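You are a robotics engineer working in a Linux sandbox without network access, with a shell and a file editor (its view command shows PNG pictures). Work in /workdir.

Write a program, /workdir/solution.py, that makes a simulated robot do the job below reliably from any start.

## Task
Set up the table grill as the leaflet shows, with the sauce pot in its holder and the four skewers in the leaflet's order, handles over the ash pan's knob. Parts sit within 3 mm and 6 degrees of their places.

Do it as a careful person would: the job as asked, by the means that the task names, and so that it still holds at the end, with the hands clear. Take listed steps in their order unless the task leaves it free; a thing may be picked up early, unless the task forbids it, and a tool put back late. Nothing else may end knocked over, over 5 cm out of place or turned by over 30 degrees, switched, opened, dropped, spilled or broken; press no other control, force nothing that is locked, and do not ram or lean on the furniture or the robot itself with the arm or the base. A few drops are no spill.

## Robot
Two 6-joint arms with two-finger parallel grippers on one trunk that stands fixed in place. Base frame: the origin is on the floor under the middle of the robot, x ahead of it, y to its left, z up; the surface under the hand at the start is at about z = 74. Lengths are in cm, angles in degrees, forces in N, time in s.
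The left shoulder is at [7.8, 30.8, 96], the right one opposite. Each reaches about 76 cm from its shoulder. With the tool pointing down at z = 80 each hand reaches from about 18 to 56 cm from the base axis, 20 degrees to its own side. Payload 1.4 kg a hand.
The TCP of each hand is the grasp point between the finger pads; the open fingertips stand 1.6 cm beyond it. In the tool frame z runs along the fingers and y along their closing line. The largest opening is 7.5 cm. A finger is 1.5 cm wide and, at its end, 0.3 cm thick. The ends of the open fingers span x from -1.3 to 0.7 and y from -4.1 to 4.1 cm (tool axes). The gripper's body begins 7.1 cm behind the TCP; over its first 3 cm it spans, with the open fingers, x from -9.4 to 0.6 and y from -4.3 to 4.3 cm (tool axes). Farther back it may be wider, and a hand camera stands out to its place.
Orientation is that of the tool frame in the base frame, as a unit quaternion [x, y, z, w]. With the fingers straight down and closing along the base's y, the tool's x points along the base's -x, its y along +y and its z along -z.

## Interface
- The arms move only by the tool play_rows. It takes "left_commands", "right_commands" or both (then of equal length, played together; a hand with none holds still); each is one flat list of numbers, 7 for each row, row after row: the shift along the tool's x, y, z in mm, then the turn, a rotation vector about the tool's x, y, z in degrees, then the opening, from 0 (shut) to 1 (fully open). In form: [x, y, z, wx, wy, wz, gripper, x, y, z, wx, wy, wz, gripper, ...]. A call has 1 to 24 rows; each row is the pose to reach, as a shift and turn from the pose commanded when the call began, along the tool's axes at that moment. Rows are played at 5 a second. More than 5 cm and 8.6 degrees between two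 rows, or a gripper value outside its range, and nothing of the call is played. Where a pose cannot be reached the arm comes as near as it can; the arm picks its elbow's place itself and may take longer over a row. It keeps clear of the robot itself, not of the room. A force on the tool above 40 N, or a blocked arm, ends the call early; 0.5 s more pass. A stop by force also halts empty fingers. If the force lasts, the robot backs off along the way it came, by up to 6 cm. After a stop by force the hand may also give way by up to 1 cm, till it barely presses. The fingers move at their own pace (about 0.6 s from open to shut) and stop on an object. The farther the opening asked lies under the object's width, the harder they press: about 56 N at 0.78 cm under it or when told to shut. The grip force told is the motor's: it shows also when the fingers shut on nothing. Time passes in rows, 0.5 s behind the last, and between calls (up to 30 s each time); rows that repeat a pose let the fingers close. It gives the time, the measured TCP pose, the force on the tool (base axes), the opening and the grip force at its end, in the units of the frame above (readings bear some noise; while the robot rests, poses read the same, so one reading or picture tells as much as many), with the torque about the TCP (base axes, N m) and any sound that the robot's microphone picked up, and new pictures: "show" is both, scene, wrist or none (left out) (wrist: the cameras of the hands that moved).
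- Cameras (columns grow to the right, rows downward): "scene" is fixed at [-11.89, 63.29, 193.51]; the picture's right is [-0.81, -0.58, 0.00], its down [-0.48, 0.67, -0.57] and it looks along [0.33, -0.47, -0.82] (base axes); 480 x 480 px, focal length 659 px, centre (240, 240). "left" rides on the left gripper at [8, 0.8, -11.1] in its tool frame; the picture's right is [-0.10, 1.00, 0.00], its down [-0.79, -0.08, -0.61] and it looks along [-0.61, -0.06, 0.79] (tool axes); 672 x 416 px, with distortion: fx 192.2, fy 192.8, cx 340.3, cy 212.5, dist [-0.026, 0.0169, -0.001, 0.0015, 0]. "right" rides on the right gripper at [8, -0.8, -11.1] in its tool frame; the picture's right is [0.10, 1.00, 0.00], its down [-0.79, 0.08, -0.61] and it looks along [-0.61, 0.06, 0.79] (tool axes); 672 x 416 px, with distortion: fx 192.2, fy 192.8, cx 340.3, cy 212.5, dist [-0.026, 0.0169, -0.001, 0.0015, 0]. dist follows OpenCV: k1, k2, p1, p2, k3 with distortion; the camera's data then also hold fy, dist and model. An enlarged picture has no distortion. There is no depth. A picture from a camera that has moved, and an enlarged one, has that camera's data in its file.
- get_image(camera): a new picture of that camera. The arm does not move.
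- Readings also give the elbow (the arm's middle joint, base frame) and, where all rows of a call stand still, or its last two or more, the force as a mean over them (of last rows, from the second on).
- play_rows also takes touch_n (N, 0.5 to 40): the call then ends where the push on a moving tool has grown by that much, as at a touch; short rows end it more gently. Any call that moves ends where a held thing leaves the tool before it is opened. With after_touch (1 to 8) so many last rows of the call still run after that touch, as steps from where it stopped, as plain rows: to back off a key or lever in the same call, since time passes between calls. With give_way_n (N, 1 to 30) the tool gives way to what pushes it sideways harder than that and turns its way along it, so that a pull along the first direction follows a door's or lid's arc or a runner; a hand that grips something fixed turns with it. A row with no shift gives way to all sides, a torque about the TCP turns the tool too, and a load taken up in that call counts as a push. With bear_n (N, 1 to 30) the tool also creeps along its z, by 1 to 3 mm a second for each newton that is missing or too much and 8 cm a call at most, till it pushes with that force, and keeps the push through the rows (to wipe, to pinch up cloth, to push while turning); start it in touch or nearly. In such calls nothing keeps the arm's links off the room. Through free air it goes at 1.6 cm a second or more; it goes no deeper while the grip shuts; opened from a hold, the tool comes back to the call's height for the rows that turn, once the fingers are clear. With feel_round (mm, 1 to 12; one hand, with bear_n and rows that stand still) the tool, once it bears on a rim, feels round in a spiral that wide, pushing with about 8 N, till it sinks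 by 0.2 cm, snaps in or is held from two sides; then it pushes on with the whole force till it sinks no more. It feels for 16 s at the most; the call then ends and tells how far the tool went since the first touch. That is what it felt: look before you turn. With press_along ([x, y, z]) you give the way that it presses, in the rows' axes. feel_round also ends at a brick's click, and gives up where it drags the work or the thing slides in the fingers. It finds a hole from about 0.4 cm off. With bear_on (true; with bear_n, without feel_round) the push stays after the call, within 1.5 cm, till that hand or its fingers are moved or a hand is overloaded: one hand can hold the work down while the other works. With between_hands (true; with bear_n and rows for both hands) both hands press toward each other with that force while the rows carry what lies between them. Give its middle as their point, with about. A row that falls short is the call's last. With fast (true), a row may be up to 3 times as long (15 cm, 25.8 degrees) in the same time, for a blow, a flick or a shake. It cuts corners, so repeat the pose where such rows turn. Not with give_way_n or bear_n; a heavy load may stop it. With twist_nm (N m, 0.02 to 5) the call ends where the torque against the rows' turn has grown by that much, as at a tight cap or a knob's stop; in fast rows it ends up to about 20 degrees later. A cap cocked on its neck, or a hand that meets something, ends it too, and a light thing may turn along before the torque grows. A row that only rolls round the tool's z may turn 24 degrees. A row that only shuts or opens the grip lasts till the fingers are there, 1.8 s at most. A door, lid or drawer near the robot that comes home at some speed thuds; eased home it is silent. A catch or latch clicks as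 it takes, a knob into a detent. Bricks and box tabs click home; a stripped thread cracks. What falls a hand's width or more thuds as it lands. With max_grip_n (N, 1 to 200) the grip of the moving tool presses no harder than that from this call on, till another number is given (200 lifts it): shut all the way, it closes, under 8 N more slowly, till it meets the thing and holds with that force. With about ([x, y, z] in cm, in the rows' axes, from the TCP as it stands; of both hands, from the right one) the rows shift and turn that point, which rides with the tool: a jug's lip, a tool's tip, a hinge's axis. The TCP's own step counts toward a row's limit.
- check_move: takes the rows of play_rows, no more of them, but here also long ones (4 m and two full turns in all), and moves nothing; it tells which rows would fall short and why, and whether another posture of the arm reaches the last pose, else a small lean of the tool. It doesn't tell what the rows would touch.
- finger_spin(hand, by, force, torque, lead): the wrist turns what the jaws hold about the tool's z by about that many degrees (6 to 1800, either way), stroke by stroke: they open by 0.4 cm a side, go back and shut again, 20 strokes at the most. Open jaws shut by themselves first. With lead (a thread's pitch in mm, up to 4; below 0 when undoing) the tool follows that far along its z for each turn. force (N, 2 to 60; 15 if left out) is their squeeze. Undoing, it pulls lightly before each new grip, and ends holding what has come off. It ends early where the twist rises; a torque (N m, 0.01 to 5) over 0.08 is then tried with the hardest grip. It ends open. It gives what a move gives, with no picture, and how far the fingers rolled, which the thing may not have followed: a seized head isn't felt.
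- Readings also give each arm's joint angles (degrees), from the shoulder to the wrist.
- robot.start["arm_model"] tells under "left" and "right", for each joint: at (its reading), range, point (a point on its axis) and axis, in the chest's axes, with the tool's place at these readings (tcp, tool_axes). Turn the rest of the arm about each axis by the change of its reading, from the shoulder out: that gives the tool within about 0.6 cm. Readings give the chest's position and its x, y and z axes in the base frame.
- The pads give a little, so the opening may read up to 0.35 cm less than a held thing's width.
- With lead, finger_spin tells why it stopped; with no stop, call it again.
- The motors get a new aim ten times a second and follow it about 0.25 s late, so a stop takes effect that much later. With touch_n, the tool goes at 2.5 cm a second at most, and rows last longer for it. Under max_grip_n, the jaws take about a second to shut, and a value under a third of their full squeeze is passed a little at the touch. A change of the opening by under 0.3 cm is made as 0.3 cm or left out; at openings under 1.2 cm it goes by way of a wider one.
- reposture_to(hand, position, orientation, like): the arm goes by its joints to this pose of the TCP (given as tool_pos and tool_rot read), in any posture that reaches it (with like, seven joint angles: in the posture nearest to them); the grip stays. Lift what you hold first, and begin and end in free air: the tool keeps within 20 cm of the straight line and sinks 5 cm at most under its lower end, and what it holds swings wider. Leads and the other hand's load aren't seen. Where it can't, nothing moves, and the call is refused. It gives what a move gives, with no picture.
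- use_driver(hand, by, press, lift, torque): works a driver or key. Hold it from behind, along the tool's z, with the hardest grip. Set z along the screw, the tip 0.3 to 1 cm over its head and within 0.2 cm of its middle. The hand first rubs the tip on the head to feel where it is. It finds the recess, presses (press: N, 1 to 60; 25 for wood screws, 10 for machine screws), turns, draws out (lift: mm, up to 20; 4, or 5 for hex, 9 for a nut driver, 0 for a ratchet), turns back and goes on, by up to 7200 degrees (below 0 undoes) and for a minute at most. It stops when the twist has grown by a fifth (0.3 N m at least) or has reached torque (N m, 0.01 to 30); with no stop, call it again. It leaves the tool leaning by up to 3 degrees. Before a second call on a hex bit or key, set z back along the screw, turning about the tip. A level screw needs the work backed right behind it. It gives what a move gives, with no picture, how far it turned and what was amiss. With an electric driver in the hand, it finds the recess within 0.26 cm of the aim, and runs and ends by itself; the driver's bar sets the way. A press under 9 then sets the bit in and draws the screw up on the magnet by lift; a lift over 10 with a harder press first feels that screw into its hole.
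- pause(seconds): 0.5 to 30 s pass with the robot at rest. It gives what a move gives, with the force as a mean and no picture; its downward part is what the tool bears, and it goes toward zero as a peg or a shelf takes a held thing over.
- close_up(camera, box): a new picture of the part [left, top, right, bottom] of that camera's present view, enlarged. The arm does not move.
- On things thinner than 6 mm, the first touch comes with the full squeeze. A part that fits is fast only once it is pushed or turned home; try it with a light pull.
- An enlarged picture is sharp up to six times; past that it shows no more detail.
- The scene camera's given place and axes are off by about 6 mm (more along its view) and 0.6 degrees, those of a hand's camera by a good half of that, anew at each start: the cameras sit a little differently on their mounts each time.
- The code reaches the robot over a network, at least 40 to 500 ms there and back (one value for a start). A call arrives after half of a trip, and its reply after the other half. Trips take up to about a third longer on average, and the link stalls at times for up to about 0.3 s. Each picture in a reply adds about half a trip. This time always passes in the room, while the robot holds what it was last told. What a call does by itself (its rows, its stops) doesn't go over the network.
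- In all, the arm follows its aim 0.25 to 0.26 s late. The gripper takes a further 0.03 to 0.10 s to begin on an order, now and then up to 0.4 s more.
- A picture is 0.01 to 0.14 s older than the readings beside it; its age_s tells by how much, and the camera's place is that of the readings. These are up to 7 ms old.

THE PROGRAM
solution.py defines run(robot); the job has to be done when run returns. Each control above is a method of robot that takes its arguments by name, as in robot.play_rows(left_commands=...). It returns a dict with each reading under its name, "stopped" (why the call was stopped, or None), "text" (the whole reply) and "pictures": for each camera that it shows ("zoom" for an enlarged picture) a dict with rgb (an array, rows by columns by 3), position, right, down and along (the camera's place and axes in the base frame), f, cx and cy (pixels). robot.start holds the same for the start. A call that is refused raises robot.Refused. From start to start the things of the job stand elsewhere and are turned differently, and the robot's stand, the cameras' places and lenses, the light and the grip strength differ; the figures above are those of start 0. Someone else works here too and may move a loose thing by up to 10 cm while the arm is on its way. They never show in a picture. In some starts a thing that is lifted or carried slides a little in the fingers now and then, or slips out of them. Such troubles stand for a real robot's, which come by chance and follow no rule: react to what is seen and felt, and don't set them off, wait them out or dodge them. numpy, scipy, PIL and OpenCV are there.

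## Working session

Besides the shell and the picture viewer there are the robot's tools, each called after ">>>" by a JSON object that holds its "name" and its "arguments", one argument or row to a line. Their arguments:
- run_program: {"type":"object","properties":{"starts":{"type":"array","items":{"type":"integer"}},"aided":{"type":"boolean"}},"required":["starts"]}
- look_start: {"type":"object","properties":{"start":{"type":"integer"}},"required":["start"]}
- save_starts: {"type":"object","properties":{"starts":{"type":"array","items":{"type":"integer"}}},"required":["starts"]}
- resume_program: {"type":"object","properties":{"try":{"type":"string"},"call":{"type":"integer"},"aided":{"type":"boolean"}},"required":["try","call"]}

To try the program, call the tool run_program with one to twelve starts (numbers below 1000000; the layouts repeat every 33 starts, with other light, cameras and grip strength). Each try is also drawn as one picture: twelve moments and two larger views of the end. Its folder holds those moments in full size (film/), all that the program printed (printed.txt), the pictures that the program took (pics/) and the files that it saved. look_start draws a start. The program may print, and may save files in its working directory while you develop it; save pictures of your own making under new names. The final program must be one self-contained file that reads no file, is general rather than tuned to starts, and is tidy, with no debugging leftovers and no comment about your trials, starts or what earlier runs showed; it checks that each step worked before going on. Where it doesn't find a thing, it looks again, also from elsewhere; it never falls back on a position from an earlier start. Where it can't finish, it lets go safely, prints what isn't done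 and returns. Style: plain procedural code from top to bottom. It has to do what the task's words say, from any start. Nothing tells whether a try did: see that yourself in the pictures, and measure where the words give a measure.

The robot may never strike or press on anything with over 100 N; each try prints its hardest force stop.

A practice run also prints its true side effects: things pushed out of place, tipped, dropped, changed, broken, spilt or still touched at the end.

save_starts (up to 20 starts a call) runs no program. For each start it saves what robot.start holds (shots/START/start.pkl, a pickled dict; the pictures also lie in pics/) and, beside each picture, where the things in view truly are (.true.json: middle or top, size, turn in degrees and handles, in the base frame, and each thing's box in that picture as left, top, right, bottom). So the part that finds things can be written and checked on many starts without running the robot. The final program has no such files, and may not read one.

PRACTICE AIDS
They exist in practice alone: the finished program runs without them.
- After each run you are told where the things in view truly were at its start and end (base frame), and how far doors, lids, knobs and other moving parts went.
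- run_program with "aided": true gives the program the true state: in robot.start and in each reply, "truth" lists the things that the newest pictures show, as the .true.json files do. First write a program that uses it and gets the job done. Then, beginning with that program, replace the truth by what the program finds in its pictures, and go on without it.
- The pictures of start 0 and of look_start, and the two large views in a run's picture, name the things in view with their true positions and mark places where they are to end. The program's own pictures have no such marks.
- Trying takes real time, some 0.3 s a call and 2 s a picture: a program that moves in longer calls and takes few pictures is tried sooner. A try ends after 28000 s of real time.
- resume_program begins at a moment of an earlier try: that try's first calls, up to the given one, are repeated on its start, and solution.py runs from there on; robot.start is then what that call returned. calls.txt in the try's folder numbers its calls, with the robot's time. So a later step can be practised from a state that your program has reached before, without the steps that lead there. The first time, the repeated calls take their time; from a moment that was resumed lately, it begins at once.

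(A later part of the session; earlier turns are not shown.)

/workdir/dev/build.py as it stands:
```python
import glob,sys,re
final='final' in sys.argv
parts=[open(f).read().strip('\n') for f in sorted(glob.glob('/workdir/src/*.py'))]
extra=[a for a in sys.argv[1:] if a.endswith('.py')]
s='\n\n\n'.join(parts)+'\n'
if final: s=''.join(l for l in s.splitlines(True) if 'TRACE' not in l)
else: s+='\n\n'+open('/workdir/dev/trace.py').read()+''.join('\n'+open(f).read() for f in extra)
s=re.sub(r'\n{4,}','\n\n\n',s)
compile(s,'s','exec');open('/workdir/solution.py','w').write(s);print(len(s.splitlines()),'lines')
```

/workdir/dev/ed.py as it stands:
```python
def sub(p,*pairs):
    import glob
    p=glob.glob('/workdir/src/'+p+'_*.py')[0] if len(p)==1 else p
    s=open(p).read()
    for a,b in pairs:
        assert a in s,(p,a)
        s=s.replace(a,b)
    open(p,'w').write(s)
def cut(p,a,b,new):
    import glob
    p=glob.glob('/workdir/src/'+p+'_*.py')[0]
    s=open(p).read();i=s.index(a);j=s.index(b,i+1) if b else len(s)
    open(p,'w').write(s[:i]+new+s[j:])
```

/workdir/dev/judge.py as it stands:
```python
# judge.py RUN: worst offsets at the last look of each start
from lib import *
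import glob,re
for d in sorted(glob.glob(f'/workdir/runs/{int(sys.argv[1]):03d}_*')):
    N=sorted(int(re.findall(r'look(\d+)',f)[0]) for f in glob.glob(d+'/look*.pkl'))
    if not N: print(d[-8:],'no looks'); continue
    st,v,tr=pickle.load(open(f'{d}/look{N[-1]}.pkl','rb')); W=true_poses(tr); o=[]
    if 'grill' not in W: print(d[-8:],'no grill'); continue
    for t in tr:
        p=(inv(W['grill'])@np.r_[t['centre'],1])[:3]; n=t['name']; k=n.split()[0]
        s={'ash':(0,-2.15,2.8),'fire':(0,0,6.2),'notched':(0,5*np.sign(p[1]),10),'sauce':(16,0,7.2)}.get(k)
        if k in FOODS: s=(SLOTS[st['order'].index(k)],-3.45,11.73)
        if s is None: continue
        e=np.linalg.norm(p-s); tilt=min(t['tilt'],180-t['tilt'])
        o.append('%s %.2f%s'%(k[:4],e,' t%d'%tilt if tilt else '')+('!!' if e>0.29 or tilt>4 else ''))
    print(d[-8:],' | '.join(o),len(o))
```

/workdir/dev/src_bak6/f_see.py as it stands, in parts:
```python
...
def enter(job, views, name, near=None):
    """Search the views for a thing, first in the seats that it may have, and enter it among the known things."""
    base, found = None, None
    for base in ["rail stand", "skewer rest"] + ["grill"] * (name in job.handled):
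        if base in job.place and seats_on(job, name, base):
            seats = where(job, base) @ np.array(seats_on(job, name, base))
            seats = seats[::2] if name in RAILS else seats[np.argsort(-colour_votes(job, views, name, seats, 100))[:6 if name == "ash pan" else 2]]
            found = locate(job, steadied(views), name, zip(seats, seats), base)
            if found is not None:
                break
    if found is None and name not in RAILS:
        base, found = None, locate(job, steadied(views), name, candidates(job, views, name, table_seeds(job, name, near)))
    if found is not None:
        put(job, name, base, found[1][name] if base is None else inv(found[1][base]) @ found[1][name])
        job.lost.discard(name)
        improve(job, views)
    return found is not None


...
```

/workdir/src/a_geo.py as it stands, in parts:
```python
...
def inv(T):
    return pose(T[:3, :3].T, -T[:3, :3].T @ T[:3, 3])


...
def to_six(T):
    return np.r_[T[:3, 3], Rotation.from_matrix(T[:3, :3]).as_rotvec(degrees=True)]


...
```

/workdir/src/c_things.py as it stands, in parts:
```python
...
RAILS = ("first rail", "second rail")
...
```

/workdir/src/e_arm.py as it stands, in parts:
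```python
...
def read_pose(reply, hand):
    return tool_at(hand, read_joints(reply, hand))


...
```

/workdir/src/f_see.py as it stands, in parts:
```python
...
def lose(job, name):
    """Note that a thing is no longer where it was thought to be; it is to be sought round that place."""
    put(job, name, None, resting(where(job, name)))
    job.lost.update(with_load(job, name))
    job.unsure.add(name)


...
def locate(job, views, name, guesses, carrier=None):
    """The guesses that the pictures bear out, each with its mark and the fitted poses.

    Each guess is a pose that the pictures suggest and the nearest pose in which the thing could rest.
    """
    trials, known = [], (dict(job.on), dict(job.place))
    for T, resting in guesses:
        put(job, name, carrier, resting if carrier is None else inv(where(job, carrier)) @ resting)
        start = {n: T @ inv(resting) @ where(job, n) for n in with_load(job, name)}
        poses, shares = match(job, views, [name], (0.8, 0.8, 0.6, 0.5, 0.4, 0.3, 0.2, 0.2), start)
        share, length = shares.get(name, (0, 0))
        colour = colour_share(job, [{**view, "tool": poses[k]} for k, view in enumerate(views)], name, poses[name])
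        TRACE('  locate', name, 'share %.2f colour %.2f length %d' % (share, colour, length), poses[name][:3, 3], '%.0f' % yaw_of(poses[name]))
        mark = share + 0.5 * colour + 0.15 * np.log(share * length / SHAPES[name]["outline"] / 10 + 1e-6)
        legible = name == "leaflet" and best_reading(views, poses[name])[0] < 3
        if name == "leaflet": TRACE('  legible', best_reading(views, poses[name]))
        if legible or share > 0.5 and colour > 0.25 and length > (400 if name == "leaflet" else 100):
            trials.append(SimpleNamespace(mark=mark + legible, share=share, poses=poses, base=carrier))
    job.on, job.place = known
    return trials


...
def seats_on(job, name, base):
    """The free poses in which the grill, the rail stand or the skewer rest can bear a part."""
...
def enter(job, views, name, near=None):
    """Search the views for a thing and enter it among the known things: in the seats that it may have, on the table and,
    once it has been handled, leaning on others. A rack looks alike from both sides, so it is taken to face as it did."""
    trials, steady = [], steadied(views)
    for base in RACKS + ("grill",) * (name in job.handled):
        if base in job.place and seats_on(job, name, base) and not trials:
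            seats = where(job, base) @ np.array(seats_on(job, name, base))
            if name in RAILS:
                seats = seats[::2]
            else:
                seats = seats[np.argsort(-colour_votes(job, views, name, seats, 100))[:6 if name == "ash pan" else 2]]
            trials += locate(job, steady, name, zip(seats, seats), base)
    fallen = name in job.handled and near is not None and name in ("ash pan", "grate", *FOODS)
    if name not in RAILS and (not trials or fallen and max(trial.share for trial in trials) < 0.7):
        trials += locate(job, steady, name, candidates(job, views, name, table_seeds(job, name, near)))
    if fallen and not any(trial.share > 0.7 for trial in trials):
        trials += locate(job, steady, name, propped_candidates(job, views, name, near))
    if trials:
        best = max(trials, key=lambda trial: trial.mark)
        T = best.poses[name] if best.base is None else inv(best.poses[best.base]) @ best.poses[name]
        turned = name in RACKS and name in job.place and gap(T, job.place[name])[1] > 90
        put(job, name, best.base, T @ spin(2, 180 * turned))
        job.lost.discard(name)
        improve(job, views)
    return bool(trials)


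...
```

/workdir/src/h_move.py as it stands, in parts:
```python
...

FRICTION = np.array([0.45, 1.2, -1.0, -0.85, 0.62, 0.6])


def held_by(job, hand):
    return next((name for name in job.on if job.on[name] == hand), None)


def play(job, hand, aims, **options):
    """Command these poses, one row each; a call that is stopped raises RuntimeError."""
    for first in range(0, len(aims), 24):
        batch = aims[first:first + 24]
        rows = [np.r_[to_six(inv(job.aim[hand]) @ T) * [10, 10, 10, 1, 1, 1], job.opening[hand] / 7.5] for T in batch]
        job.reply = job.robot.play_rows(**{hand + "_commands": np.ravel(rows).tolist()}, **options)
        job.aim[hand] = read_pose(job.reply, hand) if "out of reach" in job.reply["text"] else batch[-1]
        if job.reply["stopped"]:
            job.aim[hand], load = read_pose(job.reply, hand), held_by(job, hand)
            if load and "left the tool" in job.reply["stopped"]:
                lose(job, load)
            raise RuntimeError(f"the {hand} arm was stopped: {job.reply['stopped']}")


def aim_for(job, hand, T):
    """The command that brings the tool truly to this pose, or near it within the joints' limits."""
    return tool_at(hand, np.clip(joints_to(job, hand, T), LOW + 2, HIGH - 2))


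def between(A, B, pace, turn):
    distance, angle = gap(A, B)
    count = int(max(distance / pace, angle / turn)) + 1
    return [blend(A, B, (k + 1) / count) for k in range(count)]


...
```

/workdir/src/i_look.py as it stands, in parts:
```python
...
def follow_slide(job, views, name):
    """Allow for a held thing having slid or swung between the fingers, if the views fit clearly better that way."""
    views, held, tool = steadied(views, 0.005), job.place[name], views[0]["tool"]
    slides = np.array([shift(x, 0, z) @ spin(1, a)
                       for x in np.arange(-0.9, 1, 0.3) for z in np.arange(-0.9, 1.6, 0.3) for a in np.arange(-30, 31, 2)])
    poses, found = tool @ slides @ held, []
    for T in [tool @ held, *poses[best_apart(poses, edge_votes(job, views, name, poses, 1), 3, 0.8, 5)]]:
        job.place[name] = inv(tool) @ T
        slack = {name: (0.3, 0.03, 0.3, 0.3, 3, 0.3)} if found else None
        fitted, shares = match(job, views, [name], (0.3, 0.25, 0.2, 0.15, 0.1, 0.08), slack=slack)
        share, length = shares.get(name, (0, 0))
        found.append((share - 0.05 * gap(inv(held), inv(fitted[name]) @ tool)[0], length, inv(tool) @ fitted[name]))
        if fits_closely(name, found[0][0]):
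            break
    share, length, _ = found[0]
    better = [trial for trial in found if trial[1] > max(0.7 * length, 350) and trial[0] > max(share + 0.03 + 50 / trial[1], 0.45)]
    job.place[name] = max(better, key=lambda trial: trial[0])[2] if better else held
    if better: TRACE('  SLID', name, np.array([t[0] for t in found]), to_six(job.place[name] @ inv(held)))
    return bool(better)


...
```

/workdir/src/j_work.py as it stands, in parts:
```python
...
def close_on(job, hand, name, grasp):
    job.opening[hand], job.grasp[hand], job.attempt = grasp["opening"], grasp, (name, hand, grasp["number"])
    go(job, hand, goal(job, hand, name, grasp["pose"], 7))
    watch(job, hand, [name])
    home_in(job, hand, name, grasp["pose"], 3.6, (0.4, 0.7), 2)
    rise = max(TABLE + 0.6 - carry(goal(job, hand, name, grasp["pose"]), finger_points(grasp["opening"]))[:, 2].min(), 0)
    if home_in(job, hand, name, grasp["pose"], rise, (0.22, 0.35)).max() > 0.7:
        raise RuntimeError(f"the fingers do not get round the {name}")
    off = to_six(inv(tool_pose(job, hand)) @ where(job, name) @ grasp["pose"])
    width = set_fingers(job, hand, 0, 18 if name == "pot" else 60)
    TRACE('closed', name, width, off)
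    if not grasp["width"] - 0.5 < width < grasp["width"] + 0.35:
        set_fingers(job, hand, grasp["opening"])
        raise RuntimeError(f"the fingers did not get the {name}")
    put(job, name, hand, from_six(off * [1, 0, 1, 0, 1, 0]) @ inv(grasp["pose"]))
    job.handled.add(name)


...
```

```bash
cd /workdir && cat > /tmp/e.py <<'EOF'
from ed import *
cut('h','def play(job','def aim_for(','''def play(job, hand, aims, **options):
    """Command these poses, one row each; a call that is stopped, or that loses the load, raises RuntimeError."""
    while aims:
        aims = between(job.aim[hand], aims[0], 4.5, 8) + aims[1:]
        batch, aims = aims[:24], aims[24:]
        rows = [np.r_[to_six(inv(job.aim[hand]) @ T) * [10, 10, 10, 1, 1, 1], job.opening[hand] / 7.5] for T in batch]
        job.reply = job.robot.play_rows(**{hand + "_commands": np.ravel(rows).tolist()}, **options)
        stopped, load = job.reply["stopped"], held_by(job, hand)
        job.aim[hand] = read_pose(job.reply, hand) if stopped or "out of reach" in job.reply["text"] else batch[-1]
        if load and ("left the tool" in (stopped or "") or job.reply[hand + "_opening"] < EMPTY):
            lose(job, load)
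            raise RuntimeError(f"the {load} has slipped out of the fingers")
        if stopped:
            raise RuntimeError(f"the {hand} arm was stopped: {stopped}")


''')
sub('h',('''FRICTION = np.array([0.45, 1.2, -1.0, -0.85, 0.62, 0.6])
''','''FRICTION = np.array([0.45, 1.2, -1.0, -0.85, 0.62, 0.6])
EMPTY = 0.08
'''))
sub('j',('''if not grasp["width"] - 0.5 < width <''','''if not max(grasp["width"] - 0.5, EMPTY) < width <'''))
sub('i',('''for x in np.arange(-0.9, 1, 0.3) for z in np.arange(-0.9, 1.6, 0.3)''','''for x in np.arange(-1.5, 1.6, 0.3) for z in np.arange(-0.9, 2.2, 0.3)'''))
sub('f',('''        if legible or share > 0.5 and colour > 0.25 and length > (400 if name == "leaflet" else 100):''',
'''        if legible or share > 0.5 + 0.04 * (name in RAILS) and colour > 0.25 and length > (400 if name in ("leaflet", *RAILS) else 100):'''),
(''' and seats_on(job, name, base) and not trials:''',''' and seats_on(job, name, base):'''))
EOF
cd dev && ./py /tmp/e.py; cd ..; grep -n "def blend" -A8 src/a_geo.py; grep -h "locate .* rail" runs/03[345]_start*/trace.txt | grep -v "rail stand" | sed 's/^\[[^]]*\] *//' | awk '{print $5, $9}' | sort -n | awk '$1>0.45 && $1<0.68' | tr '\n' ';'; sed -n 1,400p runs/035_start122/trace.txt | grep -n "rail" | cut -c1-230 | tail -60
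```

```text
77:def blend(A, B, t):
78-    return A @ from_six(to_six(inv(A) @ B) * t)
79-
80-
0.46 243;0.46 644;0.47 1440;0.47 1500;0.47 1578;0.47 54;0.47 871;0.47 881;0.48 1507;0.49 928;0.49 960;0.51 114;0.51 1468;0.51 2164;0.63 2630;0.63 2631;307:[398 953 1046] home grill first rail 3.25 [0.03 0.04]
309:[402 960 1053]   SLID first rail [0.29 0.49 0.38 0.38] [ 0.83 -0.01  1.06 -0.01 -0.47  0.01]
310:[402 960 1054] look 68 lr corr 0.08 0.1 *grill 0.65/7586 *first 0.56/3750 sausa 0.50/336 maize 0.49/369 peppe 0.42/509  | first rail true [ 0.02 -5.08 10.  ] err [-0.16  0.06 -0.1 ] yaw -0.0 tilt 4 est 0.1
311:[402 960 1054] home grill first rail 1.25 [0.14 1.37]
314:[406 967 1061] home grill first rail 3.25 [0.17 0.16]
316:[410 973 1068]   SLID first rail [0.28 0.49 0.39 0.33] [ 0.87  0.03  1.05 -0.21 -0.46  0.19]
317:[410 973 1068] look 70 lr corr 0.13 0.1 *grill 0.63/7575 *first 0.58/3726 maize 0.50/415 peppe 0.46/661  | first rail true [ 0.02 -5.08 10.  ] err [-0.13  0.   -0.07] yaw -0.1 tilt 4 est 0.4
318:[410 973 1068] home grill first rail 1.25 [0.15 1.35]
323:[416 988 1079] home grill first rail 3.25 [0.15 0.27]
325:[420 994 1086]   SLID first rail [0.34 0.53 0.29 0.3 ] [ 0.66 -0.06  0.66  0.49 -0.21 -0.36]
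326:[420 994 1086] look 72 lr corr 0.13 0.1 *grill 0.68/7141 *first 0.63/3789 peppe 0.47/604  | first rail true [ 0.02 -5.08 10.  ] err [ 0.04 -0.28  0.14] yaw -0.1 tilt 4 est 0.7
327:[420 994 1086] home grill first rail 1.25 [0.38 1.13]
328:[420 994 1086] TROUBLE the first rail does not go into its place 
330:[427 1016 1099] look 73 l corr 0.24 2.1 *rail  0.51/653 *first 0.02/2096 
333:[431 1026 1107] look 74 l corr 0.09 0.2 *rail  0.47/654 *first 0.03/2093 
334:[431 1026 1107] home rail stand first rail 3.25 [0.17 0.21]
336:[434 1032 1111] look 75 l corr 0.02 0.1 *rail  0.51/626 *first 0.03/2092 
337:[434 1032 1111] home rail stand first rail 1.25 [0.15 0.05]
339:[437 1037 1115] look 76 l corr 0.03 0.1 *rail  0.52/637 *first 0.02/2079 
340:[437 1037 1115] home rail stand first rail 0.35 [0.17 0.08]
342:[444 1052 1126] look 77 l corr 0.36 0.4 *rail  0.53/538 *first 0.34/2025 
343:[444 1052 1126] STATE first rail
344:[444 1052 1127] bring first rail 1.47 left 16 True
347:[448 1062 1134]   locate first rail share 0.36 colour 0.50 length 1525 [43.68 34.85 74.45] 7
348:[448 1062 1134]   locate first rail share 0.00 colour 0.50 length 0 [ 40.75 -11.65  80.93] -64
349:[448 1062 1134]   locate first rail share 0.00 colour 0.50 length 0 [49.7 -7.2 80.9] -64
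350:[448 1062 1134] TROUBLE the first rail is not seen where it was 
351:[450 1070 1138] STATE first rail
353:[456 1080 1147]   locate first rail share 0.41 colour 0.50 length 2178 [43.23 34.64 74.45] 9
354:[456 1080 1147]   locate first rail share 0.00 colour 0.50 length 0 [ 40.71 -11.63  80.92] -63
355:[456 1080 1147]   locate first rail share 0.42 colour 0.50 length 786 [49.91 -6.85 80.9 ] -62
357:[461 1090 1155]   locate first rail share 0.40 colour 0.50 length 1861 [43.61 34.29 74.45] 8
358:[461 1090 1155]   locate first rail share 0.00 colour 0.50 length 0 [ 40.57 -11.24  80.92] -64
359:[461 1090 1155]   locate first rail share 0.47 colour 0.50 length 54 [49.74 -6.69 80.9 ] -64
361:[466 1099 1163]   locate first rail share 0.51 colour 0.50 length 2164 [43.34 34.82 74.45] 9
362:[466 1099 1163] STATE first rail
363:[466 1099 1164] bring first rail 2.00 left 3 True
365:[470 1110 1172] look 79 l corr 0.57 1.2 rail  0.22/769 leafl 0.50/418 *first 0.24/1748 
366:[470 1110 1173]   locate rail stand share 0.48 colour 0.59 length 1792 [46.66 31.9  73.99] 8
367:[470 1110 1173]   locate rail stand share 0.50 colour 0.56 length 1301 [39.81 31.02 74.  ] 8
368:[470 1110 1173]   locate rail stand share 0.51 colour 0.59 length 1336 [44.02 31.63 74.  ] 8
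369:[470 1110 1173]   locate first rail share 0.47 colour 0.50 length 1440 [44.71 34.98 74.4 ] 9
370:[470 1110 1173]   locate first rail share 0.00 colour 0.50 length 0 [ 40.75 -11.7   80.91] -63
371:[470 1110 1173]   locate first rail share 0.00 colour 0.50 length 0 [49.68 -7.2  80.89] -63
372:[470 1110 1173] TROUBLE the first rail is not seen where it was 
373:[472 1119 1178] STATE first rail
375:[477 1127 1185]   locate first rail share 0.45 colour 0.50 length 2033 [43.89 34.75 74.39] 9
376:[477 1127 1185]   locate first rail share 0.00 colour 0.50 length 0 [ 40.75 -11.79  80.91] -64
377:[477 1127 1185]   locate first rail share 0.42 colour 0.50 length 760 [49.95 -7.04 80.89] -63
379:[482 1136 1194]   locate first rail share 0.38 colour 0.50 length 1833 [44.19 34.38 74.4 ] 8
380:[482 1136 1194]   locate first rail share 0.00 colour 0.50 length 0 [ 40.63 -11.25  80.92] -64
381:[482 1136 1194]   locate first rail share 0.51 colour 0.50 length 114 [49.82 -6.79 80.89] -65
382:[482 1136 1194] STATE first rail
383:[482 1136 1194] STATE second rail
384:[482 1136 1194] bring second rail 1.17 left 15 True
389:[490 1156 1208] home second rail None 3.60 [0.27 0.36]
393:[494 1165 1215] home second rail None 0 [0.13 0.16]
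394:[495 1167 1217] closed second rail 0.28 [-0.16  0.01 -0.06  0.56 -0.13  0.36]
396:[503 1186 1243] look 83 lr corr 1.25 3.0 *grill 0.45/5792 ash p 0.42/2870 skewe 0.49/1497 grate 0.49/11946 first 0.07/3295 *secon 0.40/3803 maize 0.47/201 peppe 0.45/585 rail  0.40/361 
400:[509 1202 1264] look 84 lr corr 0.23 0.5 *grill 0.54/4068 ash p 0.35/2981 skewe 0.33/1527 grate 0.30/12354 leafl 0.48/1186 first 0.10/3580 *secon 0.42/3682 sausa 0.43/396 maize 0.47/257 peppe 0.23/543 rail  0.37/396 
```

```bash
cd /workdir && python3 dev/build.py && cp -r src dev/src_bak10 && ls runs | sed 's/_start/ /' | awk '$1>=33{a[$1]=a[$1]" "$2"("$2%33")"} END{for(k in a) print k":"a[k]}' | sort; python3 -c "import ast;ast.parse(open('solution.py').read())"
```

```text
2403 lines
033: 111(12) 115(16) 120(21) 121(22) 123(24) 126(27) 128(29) 130(31) 141(9) 152(20) 160(28) 99(0)
034: 109(10) 110(11) 112(13) 114(15) 116(17) 117(18) 118(19) 122(23) 124(25) 125(26) 129(30) 130(31)
035: 122(23) 131(32) 132(0) 133(1) 134(2) 135(3) 136(4) 137(5) 138(6) 139(7) 140(8) 143(11)
```

```bash
cd /workdir && grep -n "EMPTY" solution.py && ls runs | tail -2
```

```text
1318:EMPTY = 0.08
1334:        if load and ("left the tool" in (stopped or "") or job.reply[hand + "_opening"] < EMPTY):
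1855:    if not max(grasp["width"] - 0.5, EMPTY) < width < grasp["width"] + 0.35:
035_start140
035_start143
```

>>> {"name": "run_program", "arguments": {
  "starts": [207,210,212,214,218,219,220,222,225,226,227,229],
  "aided": true
}}

```text
start 207: the program ran to its end; ended at 1206 s after 522 calls; force stops 0; side effects: none; picture: runs/036_start207/film.png
truly, at the start (base frame, cm): table grill middle [51.0, -17.9, 78.6], turned -19.0 degrees; ash pan middle [39.5, 9.4, 75.4], turned 98.0 degrees; fire grate middle [63.4, 5.4, 75.6], turned 5.0 degrees; notched rail middle [57.1, 30.3, 77.4], turned -6.0 degrees; notched rail middle [56.6, 25.9, 77.4], turned -6.0 degrees; sausage skewer middle [52.0, -46.0, 77.3], turned -118.0 degrees; maize skewer middle [56.5, -37.5, 77.3], turned -118.0 degrees; pepper skewer middle [49.8, -50.2, 77.3], turned -118.0 degrees; cheese skewer middle [54.3, -41.7, 77.3], turned -118.0 degrees; sauce pot middle [38.7, -33.5, 76.2], turned 99.0 degrees; rail stand middle [56.9, 28.1, 75.0], turned -96.0 degrees; skewer rest middle [56.2, -45.4, 76.3], turned -118.0 degrees
truly, at the end (base frame, cm): table grill middle [46.1, -12.4, 78.6], turned -62.0 degrees; ash pan middle [42.9, -10.8, 76.8], turned -62.0 degrees; fire grate middle [44.7, -9.6, 80.2], turned -62.0 degrees; notched rail middle [49.1, -7.3, 84.0], turned -62.0 degrees; notched rail middle [40.3, -12.1, 84.0], turned -62.0 degrees; sausage skewer middle [38.2, -5.0, 85.7], turned -62.0 degrees; maize skewer middle [40.6, -9.2, 85.7], turned -62.0 degrees; pepper skewer middle [42.8, -13.5, 85.7], turned -62.0 degrees; cheese skewer middle [45.1, -17.6, 85.7], turned -62.0 degrees; sauce pot middle [52.3, -23.7, 81.2], turned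 109.0 degrees; skewer rest middle [56.2, -45.4, 76.3], turned -118.0 degrees; rail stand middle [55.9, 28.1, 75.0], turned -96.0 degrees
The grill is set up.

start 210: the program ran to its end; ended at 1650 s after 780 calls; force stops 0; side effects: none; picture: runs/036_start210/film.png
truly, at the start (base frame, cm): table grill middle [43.7, -5.0, 78.6], turned 168.0 degrees; ash pan middle [37.9, 27.3, 75.4], turned -8.0 degrees; fire grate middle [60.9, 15.9, 75.6], turned -6.0 degrees; notched rail middle [44.4, 45.2, 77.4], turned 6.0 degrees; notched rail middle [44.8, 40.8, 77.4], turned 6.0 degrees; sausage skewer middle [45.7, -33.8, 77.3], turned -94.0 degrees; maize skewer middle [40.8, -44.7, 75.4], turned 83.0 degrees; pepper skewer middle [45.4, -38.6, 77.3], turned -94.0 degrees; cheese skewer middle [46.1, -29.1, 77.3], turned -94.0 degrees; sauce pot middle [43.2, 9.5, 76.2], turned 85.0 degrees; rail stand middle [44.6, 43.0, 75.0], turned -84.0 degrees; skewer rest middle [49.3, -31.7, 76.3], turned -94.0 degrees
truly, at the end (base frame, cm): table grill middle [44.2, -3.8, 78.6], turned -47.0 degrees; ash pan middle [40.6, -3.0, 76.8], turned -47.0 degrees; fire grate middle [42.2, -1.6, 80.2], turned -47.0 degrees; notched rail middle [45.8, 1.9, 84.0], turned -47.0 degrees; notched rail middle [38.5, -4.8, 84.0], turned -47.0 degrees; sausage skewer middle [34.6, 1.5, 85.7], turned -48.0 degrees; maize skewer middle [37.9, -2.1, 85.7], turned -48.0 degrees; pepper skewer middle [41.2, -5.7, 85.7], turned -47.0 degrees; cheese skewer middle [44.4, -9.2, 85.7], turned -47.0 degrees; sauce pot middle [53.1, -13.2, 81.2], turned 104.0 degrees; rail stand middle [44.0, 42.9, 75.0], turned -84.0 degrees; skewer rest middle [49.3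, -31.7, 76.3], turned -94.0 degrees
Setback: the pot is not seen where it was
Setback: the pot is not seen where it was
The grill is set up.

start 212: the program ran to its end; ended at 1831 s after 663 calls; force stops 0; side effects: none; picture: runs/036_start212/film.png
truly, at the start (base frame, cm): table grill middle [57.9, -12.0, 78.6], turned 89.0 degrees; ash pan middle [51.3, 19.7, 75.4], turned -74.0 degrees; fire grate middle [76.7, 15.3, 75.6], turned 87.0 degrees; notched rail middle [53.5, 38.1, 77.4], turned -4.0 degrees; notched rail middle [53.2, 33.7, 77.4], turned -4.0 degrees; sausage skewer middle [43.3, -45.6, 77.3], turned -80.0 degrees; maize skewer middle [41.6, -36.1, 77.3], turned -80.0 degrees; pepper skewer middle [44.1, -50.3, 77.3], turned -80.0 degrees; cheese skewer middle [42.4, -40.8, 77.3], turned -80.0 degrees; sauce pot middle [45.4, -17.7, 76.2], turned -29.0 degrees; rail stand middle [53.4, 35.9, 75.0], turned -94.0 degrees; skewer rest middle [46.2, -42.6, 76.3], turned -80.0 degrees
truly, at the end (base frame, cm): table grill middle [47.0, -10.9, 78.6], turned -73.0 degrees; ash pan middle [44.0, -8.4, 76.8], turned -73.0 degrees; fire grate middle [46.0, -8.0, 80.2], turned 106.0 degrees; notched rail middle [51.0, -6.7, 84.0], turned -73.0 degrees; notched rail middle [41.4, -9.5, 84.0], turned -73.0 degrees; sausage skewer middle [40.8, -2.1, 85.7], turned -73.0 degrees; maize skewer middle [42.0, -6.7, 85.7], turned -73.0 degrees; pepper skewer middle [43.5, -11.3, 85.7], turned -73.0 degrees; cheese skewer middle [44.9, -15.9, 85.7], turned -73.0 degrees; sauce pot middle [50.8, -23.3, 81.2], turned 170.0 degrees; rail stand middle [52.5, 35.8, 75.0], turned -94.0 degrees; skewer rest middle [46.2, -42.6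, 76.3], turned -80.0 degrees
The grill is set up.

start 214: the program ran to its end; ended at 1330 s after 560 calls; force stops 1, the hardest at 40 N; side effects: none; picture: runs/036_start214/film.png
truly, at the start (base frame, cm): table grill middle [48.4, -13.4, 78.6], turned -62.0 degrees; ash pan middle [37.6, 13.5, 75.4], turned 1.0 degrees; fire grate middle [58.5, 16.8, 75.6], turned -94.0 degrees; notched rail middle [41.4, 36.3, 77.4], turned 0.0 degrees; notched rail middle [41.4, 31.9, 77.4], turned 0.0 degrees; sausage skewer middle [36.8, -46.0, 77.3], turned -99.0 degrees; maize skewer middle [38.3, -36.5, 77.3], turned -99.0 degrees; pepper skewer middle [36.1, -50.7, 77.3], turned -99.0 degrees; cheese skewer middle [37.5, -41.2, 77.3], turned -99.0 degrees; sauce pot middle [30.0, -9.4, 76.2], turned 118.0 degrees; rail stand middle [41.4, 34.1, 75.0], turned -90.0 degrees; skewer rest middle [40.6, -44.1, 76.3], turned -99.0 degrees; leaflet middle [76.2, -30.8, 87.3], turned -96.0 degrees
truly, at the end (base frame, cm): table grill middle [48.4, -13.4, 78.6], turned -62.0 degrees; ash pan middle [45.1, -11.8, 76.8], turned -62.0 degrees; fire grate middle [46.9, -10.6, 80.2], turned 118.0 degrees; notched rail middle [51.4, -8.4, 84.0], turned -62.0 degrees; notched rail middle [42.6, -13.1, 84.0], turned -62.0 degrees; sausage skewer middle [40.4, -6.1, 85.7], turned -62.0 degrees; maize skewer middle [42.7, -10.2, 85.7], turned -62.0 degrees; pepper skewer middle [45.0, -14.5, 85.7], turned -62.0 degrees; cheese skewer middle [47.2, -18.7, 85.7], turned -62.0 degrees; sauce pot middle [54.6, -24.8, 81.2], turned -24.0 degrees; skewer rest middle [40.6, -44.1, 76.3], turned -99.0 degrees; rail stand middle [41.1, 34.0, 75.0],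 turned -90.0 degrees
Setback: the left arm was stopped: stopped in row 12 (left hand): the force on the tool passed its limit at 40 N (the readings are from after the stop); the commanded pose is now the measured one
The grill is set up.

start 218: the program ran to its end; ended at 2029 s after 758 calls; force stops 0; side effects: none; picture: runs/036_start218/film.png
truly, at the start (base frame, cm): table grill middle [46.9, -33.2, 78.6], turned -80.0 degrees; ash pan middle [38.9, -4.0, 75.4], turned 91.0 degrees; fire grate middle [59.1, -4.1, 75.6], turned -97.0 degrees; notched rail middle [55.1, 16.1, 77.4], turned 6.0 degrees; notched rail middle [55.6, 11.7, 77.4], turned 6.0 degrees; sausage skewer middle [34.1, -66.9, 77.3], turned -85.0 degrees; maize skewer middle [33.2, -57.3, 77.3], turned -85.0 degrees; pepper skewer middle [34.6, -71.6, 77.3], turned -85.0 degrees; cheese skewer middle [33.7, -62.1, 77.3], turned -85.0 degrees; sauce pot middle [30.8, -42.1, 76.2], turned 153.0 degrees; rail stand middle [55.3, 13.9, 75.0], turned -84.0 degrees; skewer rest middle [37.3, -64.1, 76.3], turned -85.0 degrees
truly, at the end (base frame, cm): table grill middle [43.8, -19.8, 78.6], turned -59.0 degrees; ash pan middle [40.5, -18.5, 76.8], turned -59.0 degrees; fire grate middle [42.2, -17.2, 80.2], turned -59.0 degrees; notched rail middle [46.4, -14.8, 84.0], turned -59.0 degrees; notched rail middle [38.0, -19.7, 84.0], turned -59.0 degrees; sausage skewer middle [34.1, -66.9, 77.3], turned -85.0 degrees; maize skewer middle [33.2, -57.3, 77.3], turned -85.0 degrees; pepper skewer middle [34.6, -71.6, 77.3], turned -85.0 degrees; cheese skewer middle [33.7, -62.1, 77.3], turned -85.0 degrees; sauce pot middle [36.2, 8.9, 76.3], turned 122.0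 degrees; skewer rest middle [37.3, -64.1, 76.3], turned -85.0 degrees; leaflet middle [76.1, -56.6, 87.3], turned -94.0 degrees
Setback: the right arm does not reach far enough
Setback: the grate cannot be brought to its place
Setback: there is no room to set the grate down
Setback: the right arm does not reach far enough
Setback: there is no room to set the grate down
Setback: the grill is not seen where it was
Setback: there is no room to set the grate down
Setback: the grill is not seen where it was
Setback: there is no room to set the grate down
Setback: the grate has slipped out of the fingers
Setback: the pot is not seen where it was
Setback: the pot is not seen where it was
Setback: the pot is not seen where it was
Setback: the pot is not seen where it was
Setback: the pot is not seen where it was
Setback: the pot is not seen where it was
Not in place: pot, sausage, maize, pepper, cheese

start 219: the program ran to its end; ended at 1420 s after 633 calls; force stops 0; side effects: none; picture: runs/036_start219/film.png
truly, at the start (base frame, cm): table grill middle [46.8, -17.1, 78.6], turned -106.0 degrees; ash pan middle [47.7, 9.8, 75.4], turned -90.0 degrees; fire grate middle [67.1, 1.9, 75.6], turned 103.0 degrees; notched rail middle [49.0, 29.9, 77.4], turned 20.0 degrees; notched rail middle [50.5, 25.8, 77.4], turned 20.0 degrees; sausage skewer middle [47.3, -51.8, 77.3], turned -85.0 degrees; maize skewer middle [46.5, -42.2, 77.3], turned -85.0 degrees; pepper skewer middle [47.8, -56.6, 77.3], turned -85.0 degrees; cheese skewer middle [46.9, -47.0, 77.3], turned -85.0 degrees; sauce pot middle [51.6, -67.7, 76.2], turned 150.0 degrees; rail stand middle [49.8, 27.9, 75.0], turned -70.0 degrees; skewer rest middle [50.6, -49.1, 76.3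], turned -85.0 degrees
truly, at the end (base frame, cm): table grill middle [48.7, -17.6, 78.6], turned -68.0 degrees; ash pan middle [45.6, -15.6, 76.8], turned -68.0 degrees; fire grate middle [47.5, -14.9, 80.2], turned 111.0 degrees; notched rail middle [52.3, -12.9, 84.0], turned -68.0 degrees; notched rail middle [43.0, -16.7, 84.0], turned -68.0 degrees; sausage skewer middle [41.7, -9.4, 85.7], turned -68.0 degrees; maize skewer middle [43.5, -13.8, 85.7], turned -68.0 degrees; pepper skewer middle [45.2, -18.3, 85.7], turned -68.0 degrees; cheese skewer middle [47.0, -22.7, 85.7], turned -68.0 degrees; sauce pot middle [53.7, -29.6, 81.2], turned -126.0 degrees; skewer rest middle [50.6, -49.1, 76.3], turned -85.0 degrees; rail stand middle [48.8, 27.8, 75.0], turned -70.0 degrees
Setback: the ash pan is not seen where it was
The grill is set up.

start 220: the program ran to its end; ended at 1331 s after 613 calls; force stops 0; side effects: none; picture: runs/036_start220/film.png
truly, at the start (base frame, cm): table grill middle [51.3, -23.9, 78.6], turned 167.0 degrees; ash pan middle [40.9, 1.0, 75.4], turned 30.0 degrees; fire grate middle [67.5, -3.9, 75.6], turned 2.0 degrees; notched rail middle [48.0, 20.0, 77.4], turned 0.0 degrees; notched rail middle [48.0, 15.6, 77.4], turned 0.0 degrees; sausage skewer middle [45.6, -60.7, 77.3], turned -90.0 degrees; maize skewer middle [45.6, -51.1, 77.3], turned -90.0 degrees; pepper skewer middle [45.6, -65.5, 77.3], turned -90.0 degrees; cheese skewer middle [45.6, -55.9, 77.3], turned -90.0 degrees; sauce pot middle [55.3, -38.7, 76.2], turned 144.0 degrees; rail stand middle [48.0, 17.8, 75.0], turned -90.0 degrees; skewer rest middle [49.0, -58.3, 76.3], turned -90.0 degrees
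truly, at the end (base frame, cm): table grill middle [44.1, -26.7, 78.6], turned -53.0 degrees; ash pan middle [40.7, -25.7, 76.8], turned -53.0 degrees; fire grate middle [42.2, -24.3, 80.2], turned -53.0 degrees; notched rail middle [38.3, -27.2, 84.0], turned -53.0 degrees; notched rail middle [46.2, -21.2, 84.0], turned -53.0 degrees; sausage skewer middle [35.2, -20.5, 85.7], turned -53.0 degrees; maize skewer middle [38.0, -24.3, 85.7], turned -53.0 degrees; pepper skewer middle [41.0, -28.1, 85.7], turned -53.0 degrees; cheese skewer middle [43.7, -32.0, 85.7], turned -53.0 degrees; sauce pot middle [51.9, -37.1, 81.2], turned 51.0 degrees; skewer rest middle [49.0, -58.3, 76.3], turned -90.0 degrees; rail stand middle [46.7, 18.0, 75.0], turned -90.0 degrees
The grill is set up.

start 222: the program ran to its end; ended at 1471 s after 628 calls; force stops 0; side effects: none; picture: runs/036_start222/film.png
truly, at the start (base frame, cm): table grill middle [48.5, 2.2, 78.6], turned 11.0 degrees; ash pan middle [38.8, 24.9, 75.4], turned 108.0 degrees; fire grate middle [62.9, 26.8, 75.6], turned -146.0 degrees; notched rail middle [50.0, 46.2, 77.4], turned -2.0 degrees; notched rail middle [49.9, 41.8, 77.4], turned -2.0 degrees; sausage skewer middle [48.7, -23.0, 77.3], turned -97.0 degrees; maize skewer middle [49.9, -13.4, 77.3], turned -97.0 degrees; pepper skewer middle [48.1, -27.7, 77.3], turned -97.0 degrees; cheese skewer middle [49.3, -18.2, 77.3], turned -97.0 degrees; sauce pot middle [32.9, -14.1, 76.2], turned -120.0 degrees; rail stand middle [49.9, 44.0, 75.0], turned -92.0 degrees; skewer rest middle [52.4, -21.0, 76.3], turned -97.0 degrees
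truly, at the end (base frame, cm): table grill middle [48.0, 6.8, 78.6], turned -50.0 degrees; ash pan middle [44.3, 7.8, 76.8], turned -50.0 degrees; fire grate middle [46.0, 9.0, 80.2], turned 130.0 degrees; notched rail middle [42.2, 6.0, 84.0], turned -50.0 degrees; notched rail middle [49.8, 12.4, 84.0], turned -50.0 degrees; sausage skewer middle [38.8, 12.5, 85.7], turned -50.0 degrees; maize skewer middle [41.9, 8.8, 85.7], turned -50.0 degrees; pepper skewer middle [45.1, 5.2, 85.7], turned -50.0 degrees; cheese skewer middle [48.0, 1.4, 85.7], turned -50.0 degrees; sauce pot middle [56.4, -3.0, 81.2], turned -138.0 degrees; rail stand middle [49.8, 44.0, 75.0], turned -92.0 degrees; skewer rest middle [52.4, -21.0, 76.3], turned -97.0 degrees
Setback: the pot is not seen where it was
The grill is set up.

start 225: the program ran to its end; ended at 1562 s after 702 calls; force stops 0; side effects: none; picture: runs/036_start225/film.png
truly, at the start (base frame, cm): table grill middle [47.0, -12.5, 78.6], turned -161.0 degrees; ash pan middle [36.6, 10.4, 75.4], turned 82.0 degrees; fire grate middle [53.5, 11.0, 75.6], turned -90.0 degrees; notched rail middle [41.9, 32.7, 77.4], turned 18.0 degrees; notched rail middle [43.3, 28.5, 77.4], turned 18.0 degrees; sausage skewer middle [36.1, -53.1, 77.3], turned -79.0 degrees; maize skewer middle [34.3, -43.7, 77.3], turned -79.0 degrees; pepper skewer middle [37.0, -57.8, 77.3], turned -79.0 degrees; cheese skewer middle [35.2, -48.4, 77.3], turned -79.0 degrees; sauce pot middle [51.6, -32.4, 76.2], turned -96.0 degrees; rail stand middle [42.6, 30.6, 75.0], turned -72.0 degrees; skewer rest middle [39.0, -50.1, 76.3], turned -79.0 degrees
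truly, at the end (base frame, cm): table grill middle [44.0, -18.0, 78.6], turned -41.0 degrees; ash pan middle [40.4, -17.8, 76.8], turned -41.0 degrees; fire grate middle [41.7, -15.9, 80.2], turned -41.0 degrees; notched rail middle [38.3, -19.7, 84.0], turned -41.0 degrees; notched rail middle [44.9, -12.2, 84.0], turned -41.0 degrees; sausage skewer middle [33.9, -13.8, 85.7], turned -42.0 degrees; maize skewer middle [37.5, -17.0, 85.7], turned -41.0 degrees; pepper skewer middle [41.2, -20.3, 85.7], turned -41.0 degrees; cheese skewer middle [44.9, -23.2, 85.7], turned -41.0 degrees; sauce pot middle [53.8, -26.5, 81.2], turned 148.0 degrees; skewer rest middle [39.0, -50.1, 76.3], turned -79.0 degrees; rail stand middle [41.7, 30.4, 75.0], turned -71.0 degrees
The grill is set up.

start 226: the program ran to its end; ended at 1836 s after 707 calls; force stops 0; side effects: none; picture: runs/036_start226/film.png
truly, at the start (base frame, cm): table grill middle [46.1, -14.0, 78.6], turned -87.0 degrees; ash pan middle [40.5, 17.5, 75.4], turned -100.0 degrees; fire grate middle [65.2, 11.1, 75.6], turned -96.0 degrees; notched rail middle [52.4, 36.4, 77.4], turned 2.0 degrees; notched rail middle [52.5, 32.1, 77.4], turned 2.0 degrees; sausage skewer middle [36.7, -47.5, 77.3], turned -104.0 degrees; maize skewer middle [56.9, -20.1, 75.4], turned 179.0 degrees; pepper skewer middle [35.6, -52.2, 77.3], turned -104.0 degrees; cheese skewer middle [37.9, -42.8, 77.3], turned -104.0 degrees; sauce pot middle [30.5, -14.5, 76.2], turned -116.0 degrees; skewer rest middle [40.6, -46.0, 76.3], turned -104.0 degrees; rail stand middle [52.4, 34.3, 75.0], turned -88.0 degrees
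truly, at the end (base frame, cm): table grill middle [42.7, -1.0, 78.6], turned -45.0 degrees; ash pan middle [39.2, -0.4, 76.8], turned -45.0 degrees; fire grate middle [40.5, 1.0, 80.2], turned -46.0 degrees; notched rail middle [44.2, 4.7, 84.0], turned -45.0 degrees; notched rail middle [37.0, -2.3, 84.0], turned -45.0 degrees; sausage skewer middle [33.1, 4.0, 85.7], turned -46.0 degrees; maize skewer middle [36.5, 0.4, 85.7], turned -45.0 degrees; pepper skewer middle [39.7, -3.0, 85.7], turned -46.0 degrees; cheese skewer middle [43.2, -6.4, 85.7], turned -46.0 degrees; sauce pot middle [51.8, -10.2, 81.2], turned -110.0 degrees; skewer rest middle [40.6, -46.0, 76.3], turned -104.0 degrees; rail stand middle [51.9, 34.2, 75.0], turned -87.0 degrees
Setback: the maize is not seen where it was
The grill is set up.

start 227: the program ran to its end; ended at 1282 s after 599 calls; force stops 0; side effects: none; picture: runs/036_start227/film.png
truly, at the start (base frame, cm): table grill middle [55.2, -22.2, 78.6], turned -95.0 degrees; ash pan middle [36.4, 6.7, 75.4], turned -177.0 degrees; fire grate middle [61.4, 11.5, 75.6], turned 176.0 degrees; notched rail middle [49.5, 27.1, 77.4], turned -8.0 degrees; notched rail middle [48.9, 22.7, 77.4], turned -8.0 degrees; sausage skewer middle [37.3, -57.3, 77.3], turned -92.0 degrees; maize skewer middle [40.0, -33.8, 75.8], turned 4.0 degrees; pepper skewer middle [37.1, -62.1, 77.3], turned -92.0 degrees; cheese skewer middle [37.5, -52.5, 77.3], turned -92.0 degrees; sauce pot middle [31.8, -8.1, 76.2], turned 99.0 degrees; rail stand middle [49.2, 24.9, 75.0], turned -98.0 degrees; skewer rest middle [40.9, -55.0, 76.3], turned -92.0 degrees
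truly, at the end (base frame, cm): table grill middle [48.6, -17.7, 78.6], turned -73.0 degrees; ash pan middle [45.6, -15.3, 76.8], turned -73.0 degrees; fire grate middle [47.9, -14.7, 80.2], turned 107.0 degrees; notched rail middle [43.0, -16.3, 84.0], turned -73.0 degrees; notched rail middle [52.5, -13.2, 84.0], turned -73.0 degrees; sausage skewer middle [42.2, -8.9, 85.7], turned -73.0 degrees; maize skewer middle [43.6, -13.5, 85.7], turned -72.0 degrees; pepper skewer middle [45.1, -18.1, 85.7], turned -73.0 degrees; cheese skewer middle [46.5, -22.6, 85.7], turned -72.0 degrees; sauce pot middle [52.6, -30.1, 81.2], turned 122.0 degrees; skewer rest middle [40.9, -55.0, 76.3], turned -92.0 degrees; rail stand middle [47.9, 25.1, 75.0], turned -98.0 degrees
The grill is set up.

start 229: the program ran to its end; ended at 1600 s after 658 calls; force stops 0; side effects: none; picture: runs/036_start229/film.png
truly, at the start (base frame, cm): table grill middle [54.5, -13.2, 78.6], turned -71.0 degrees; ash pan middle [44.2, 19.4, 75.4], turned -157.0 degrees; fire grate middle [71.1, 15.7, 75.6], turned -154.0 degrees; notched rail middle [51.3, 39.2, 77.4], turned 6.0 degrees; notched rail middle [51.8, 34.8, 77.4], turned 6.0 degrees; sausage skewer middle [55.3, -47.1, 77.3], turned -81.0 degrees; maize skewer middle [53.8, -37.6, 77.3], turned -81.0 degrees; pepper skewer middle [56.0, -51.8, 77.3], turned -81.0 degrees; cheese skewer middle [54.6, -42.3, 77.3], turned -81.0 degrees; sauce pot middle [35.8, -18.4, 76.2], turned -176.0 degrees; rail stand middle [51.6, 37.0, 75.0], turned -84.0 degrees
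truly, at the end (base frame, cm): table grill middle [46.2, -13.8, 78.6], turned -71.0 degrees; ash pan middle [43.1, -11.4, 76.8], turned -71.0 degrees; fire grate middle [45.2, -10.9, 80.2], turned 109.0 degrees; notched rail middle [49.9, -9.4, 84.0], turned -71.0 degrees; notched rail middle [40.5, -12.6, 84.0], turned -71.0 degrees; sausage skewer middle [39.6, -5.3, 85.8], turned -71.0 degrees; maize skewer middle [41.1, -9.8, 85.8], turned -71.0 degrees; pepper skewer middle [42.7, -14.2, 85.8], turned -71.0 degrees; cheese skewer middle [44.2, -18.9, 85.8], turned -71.0 degrees; sauce pot middle [50.3, -26.2, 81.2], turned -103.0 degrees; rail stand middle [50.6, 36.9, 75.0], turned -84.0 degrees; skewer rest middle [58.3, -44.2, 76.3], turned -81.0 degrees
The grill is set up.
```

```bash
cd /workdir && cd dev && ./py judge.py 036 2>&1 | cut -c1-260
```

```text
start207 ash 0.15 | fire 0.11 | notc 0.06 | notc 0.07 | saus 0.06 | maiz 0.11 | pepp 0.08 | chee 0.13 | sauc 0.18 9
start210 ash 0.06 | fire 0.09 | notc 0.06 | notc 0.18 | saus 0.18 | maiz 0.09 | pepp 0.05 | chee 0.11 | sauc 0.10 9
start212 ash 0.22 | fire 0.11 | notc 0.21 | notc 0.09 | saus 0.10 | maiz 0.11 | pepp 0.03 | chee 0.04 | sauc 0.02 9
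start214 ash 0.09 | fire 0.13 | notc 0.04 | notc 0.07 | saus 0.20 | maiz 0.10 | pepp 0.08 | chee 0.11 | sauc 0.13 9
start218 ash 0.24 | fire 0.03 | notc 0.22 t7!! | notc 0.08 | saus 54.78!! | maiz 41.55!! | pepp 51.62!! | chee 39.03!! | sauc 42.56 t86!! 9
start219 ash 0.04 | fire 0.14 | notc 0.11 | notc 0.10 | saus 0.05 | maiz 0.06 | pepp 0.07 | chee 0.08 | sauc 0.15 9
start220 ash 0.21 | fire 0.07 | notc 0.08 | notc 0.08 | saus 0.10 | maiz 0.14 | pepp 0.17 | chee 0.17 | sauc 0.06 9
start222 ash 0.10 | fire 0.14 | notc 0.08 | notc 0.09 | saus 0.08 | maiz 0.07 | pepp 0.20 | chee 0.04 | sauc 0.14 9
start225 ash 0.21 | fire 0.10 | notc 0.14 | notc 0.08 | saus 0.13 | maiz 0.13 | pepp 0.13 | chee 0.13 | sauc 0.03 9
start226 ash 0.18 | fire 0.16 | notc 0.12 | notc 0.08 | saus 0.21 | maiz 0.10 | pepp 0.11 | chee 0.04 | sauc 0.07 9
start227 ash 0.12 | fire 0.21 | notc 0.09 | notc 0.12 | saus 0.11 | maiz 0.11 | pepp 0.03 | chee 0.08 | sauc 0.21 9
start229 ash 0.23 | fire 0.02 | notc 0.12 t2 | notc 0.06 | saus 0.10 | maiz 0.10 | pepp 0.13 | chee 0.13 | sauc 0.19 9
```

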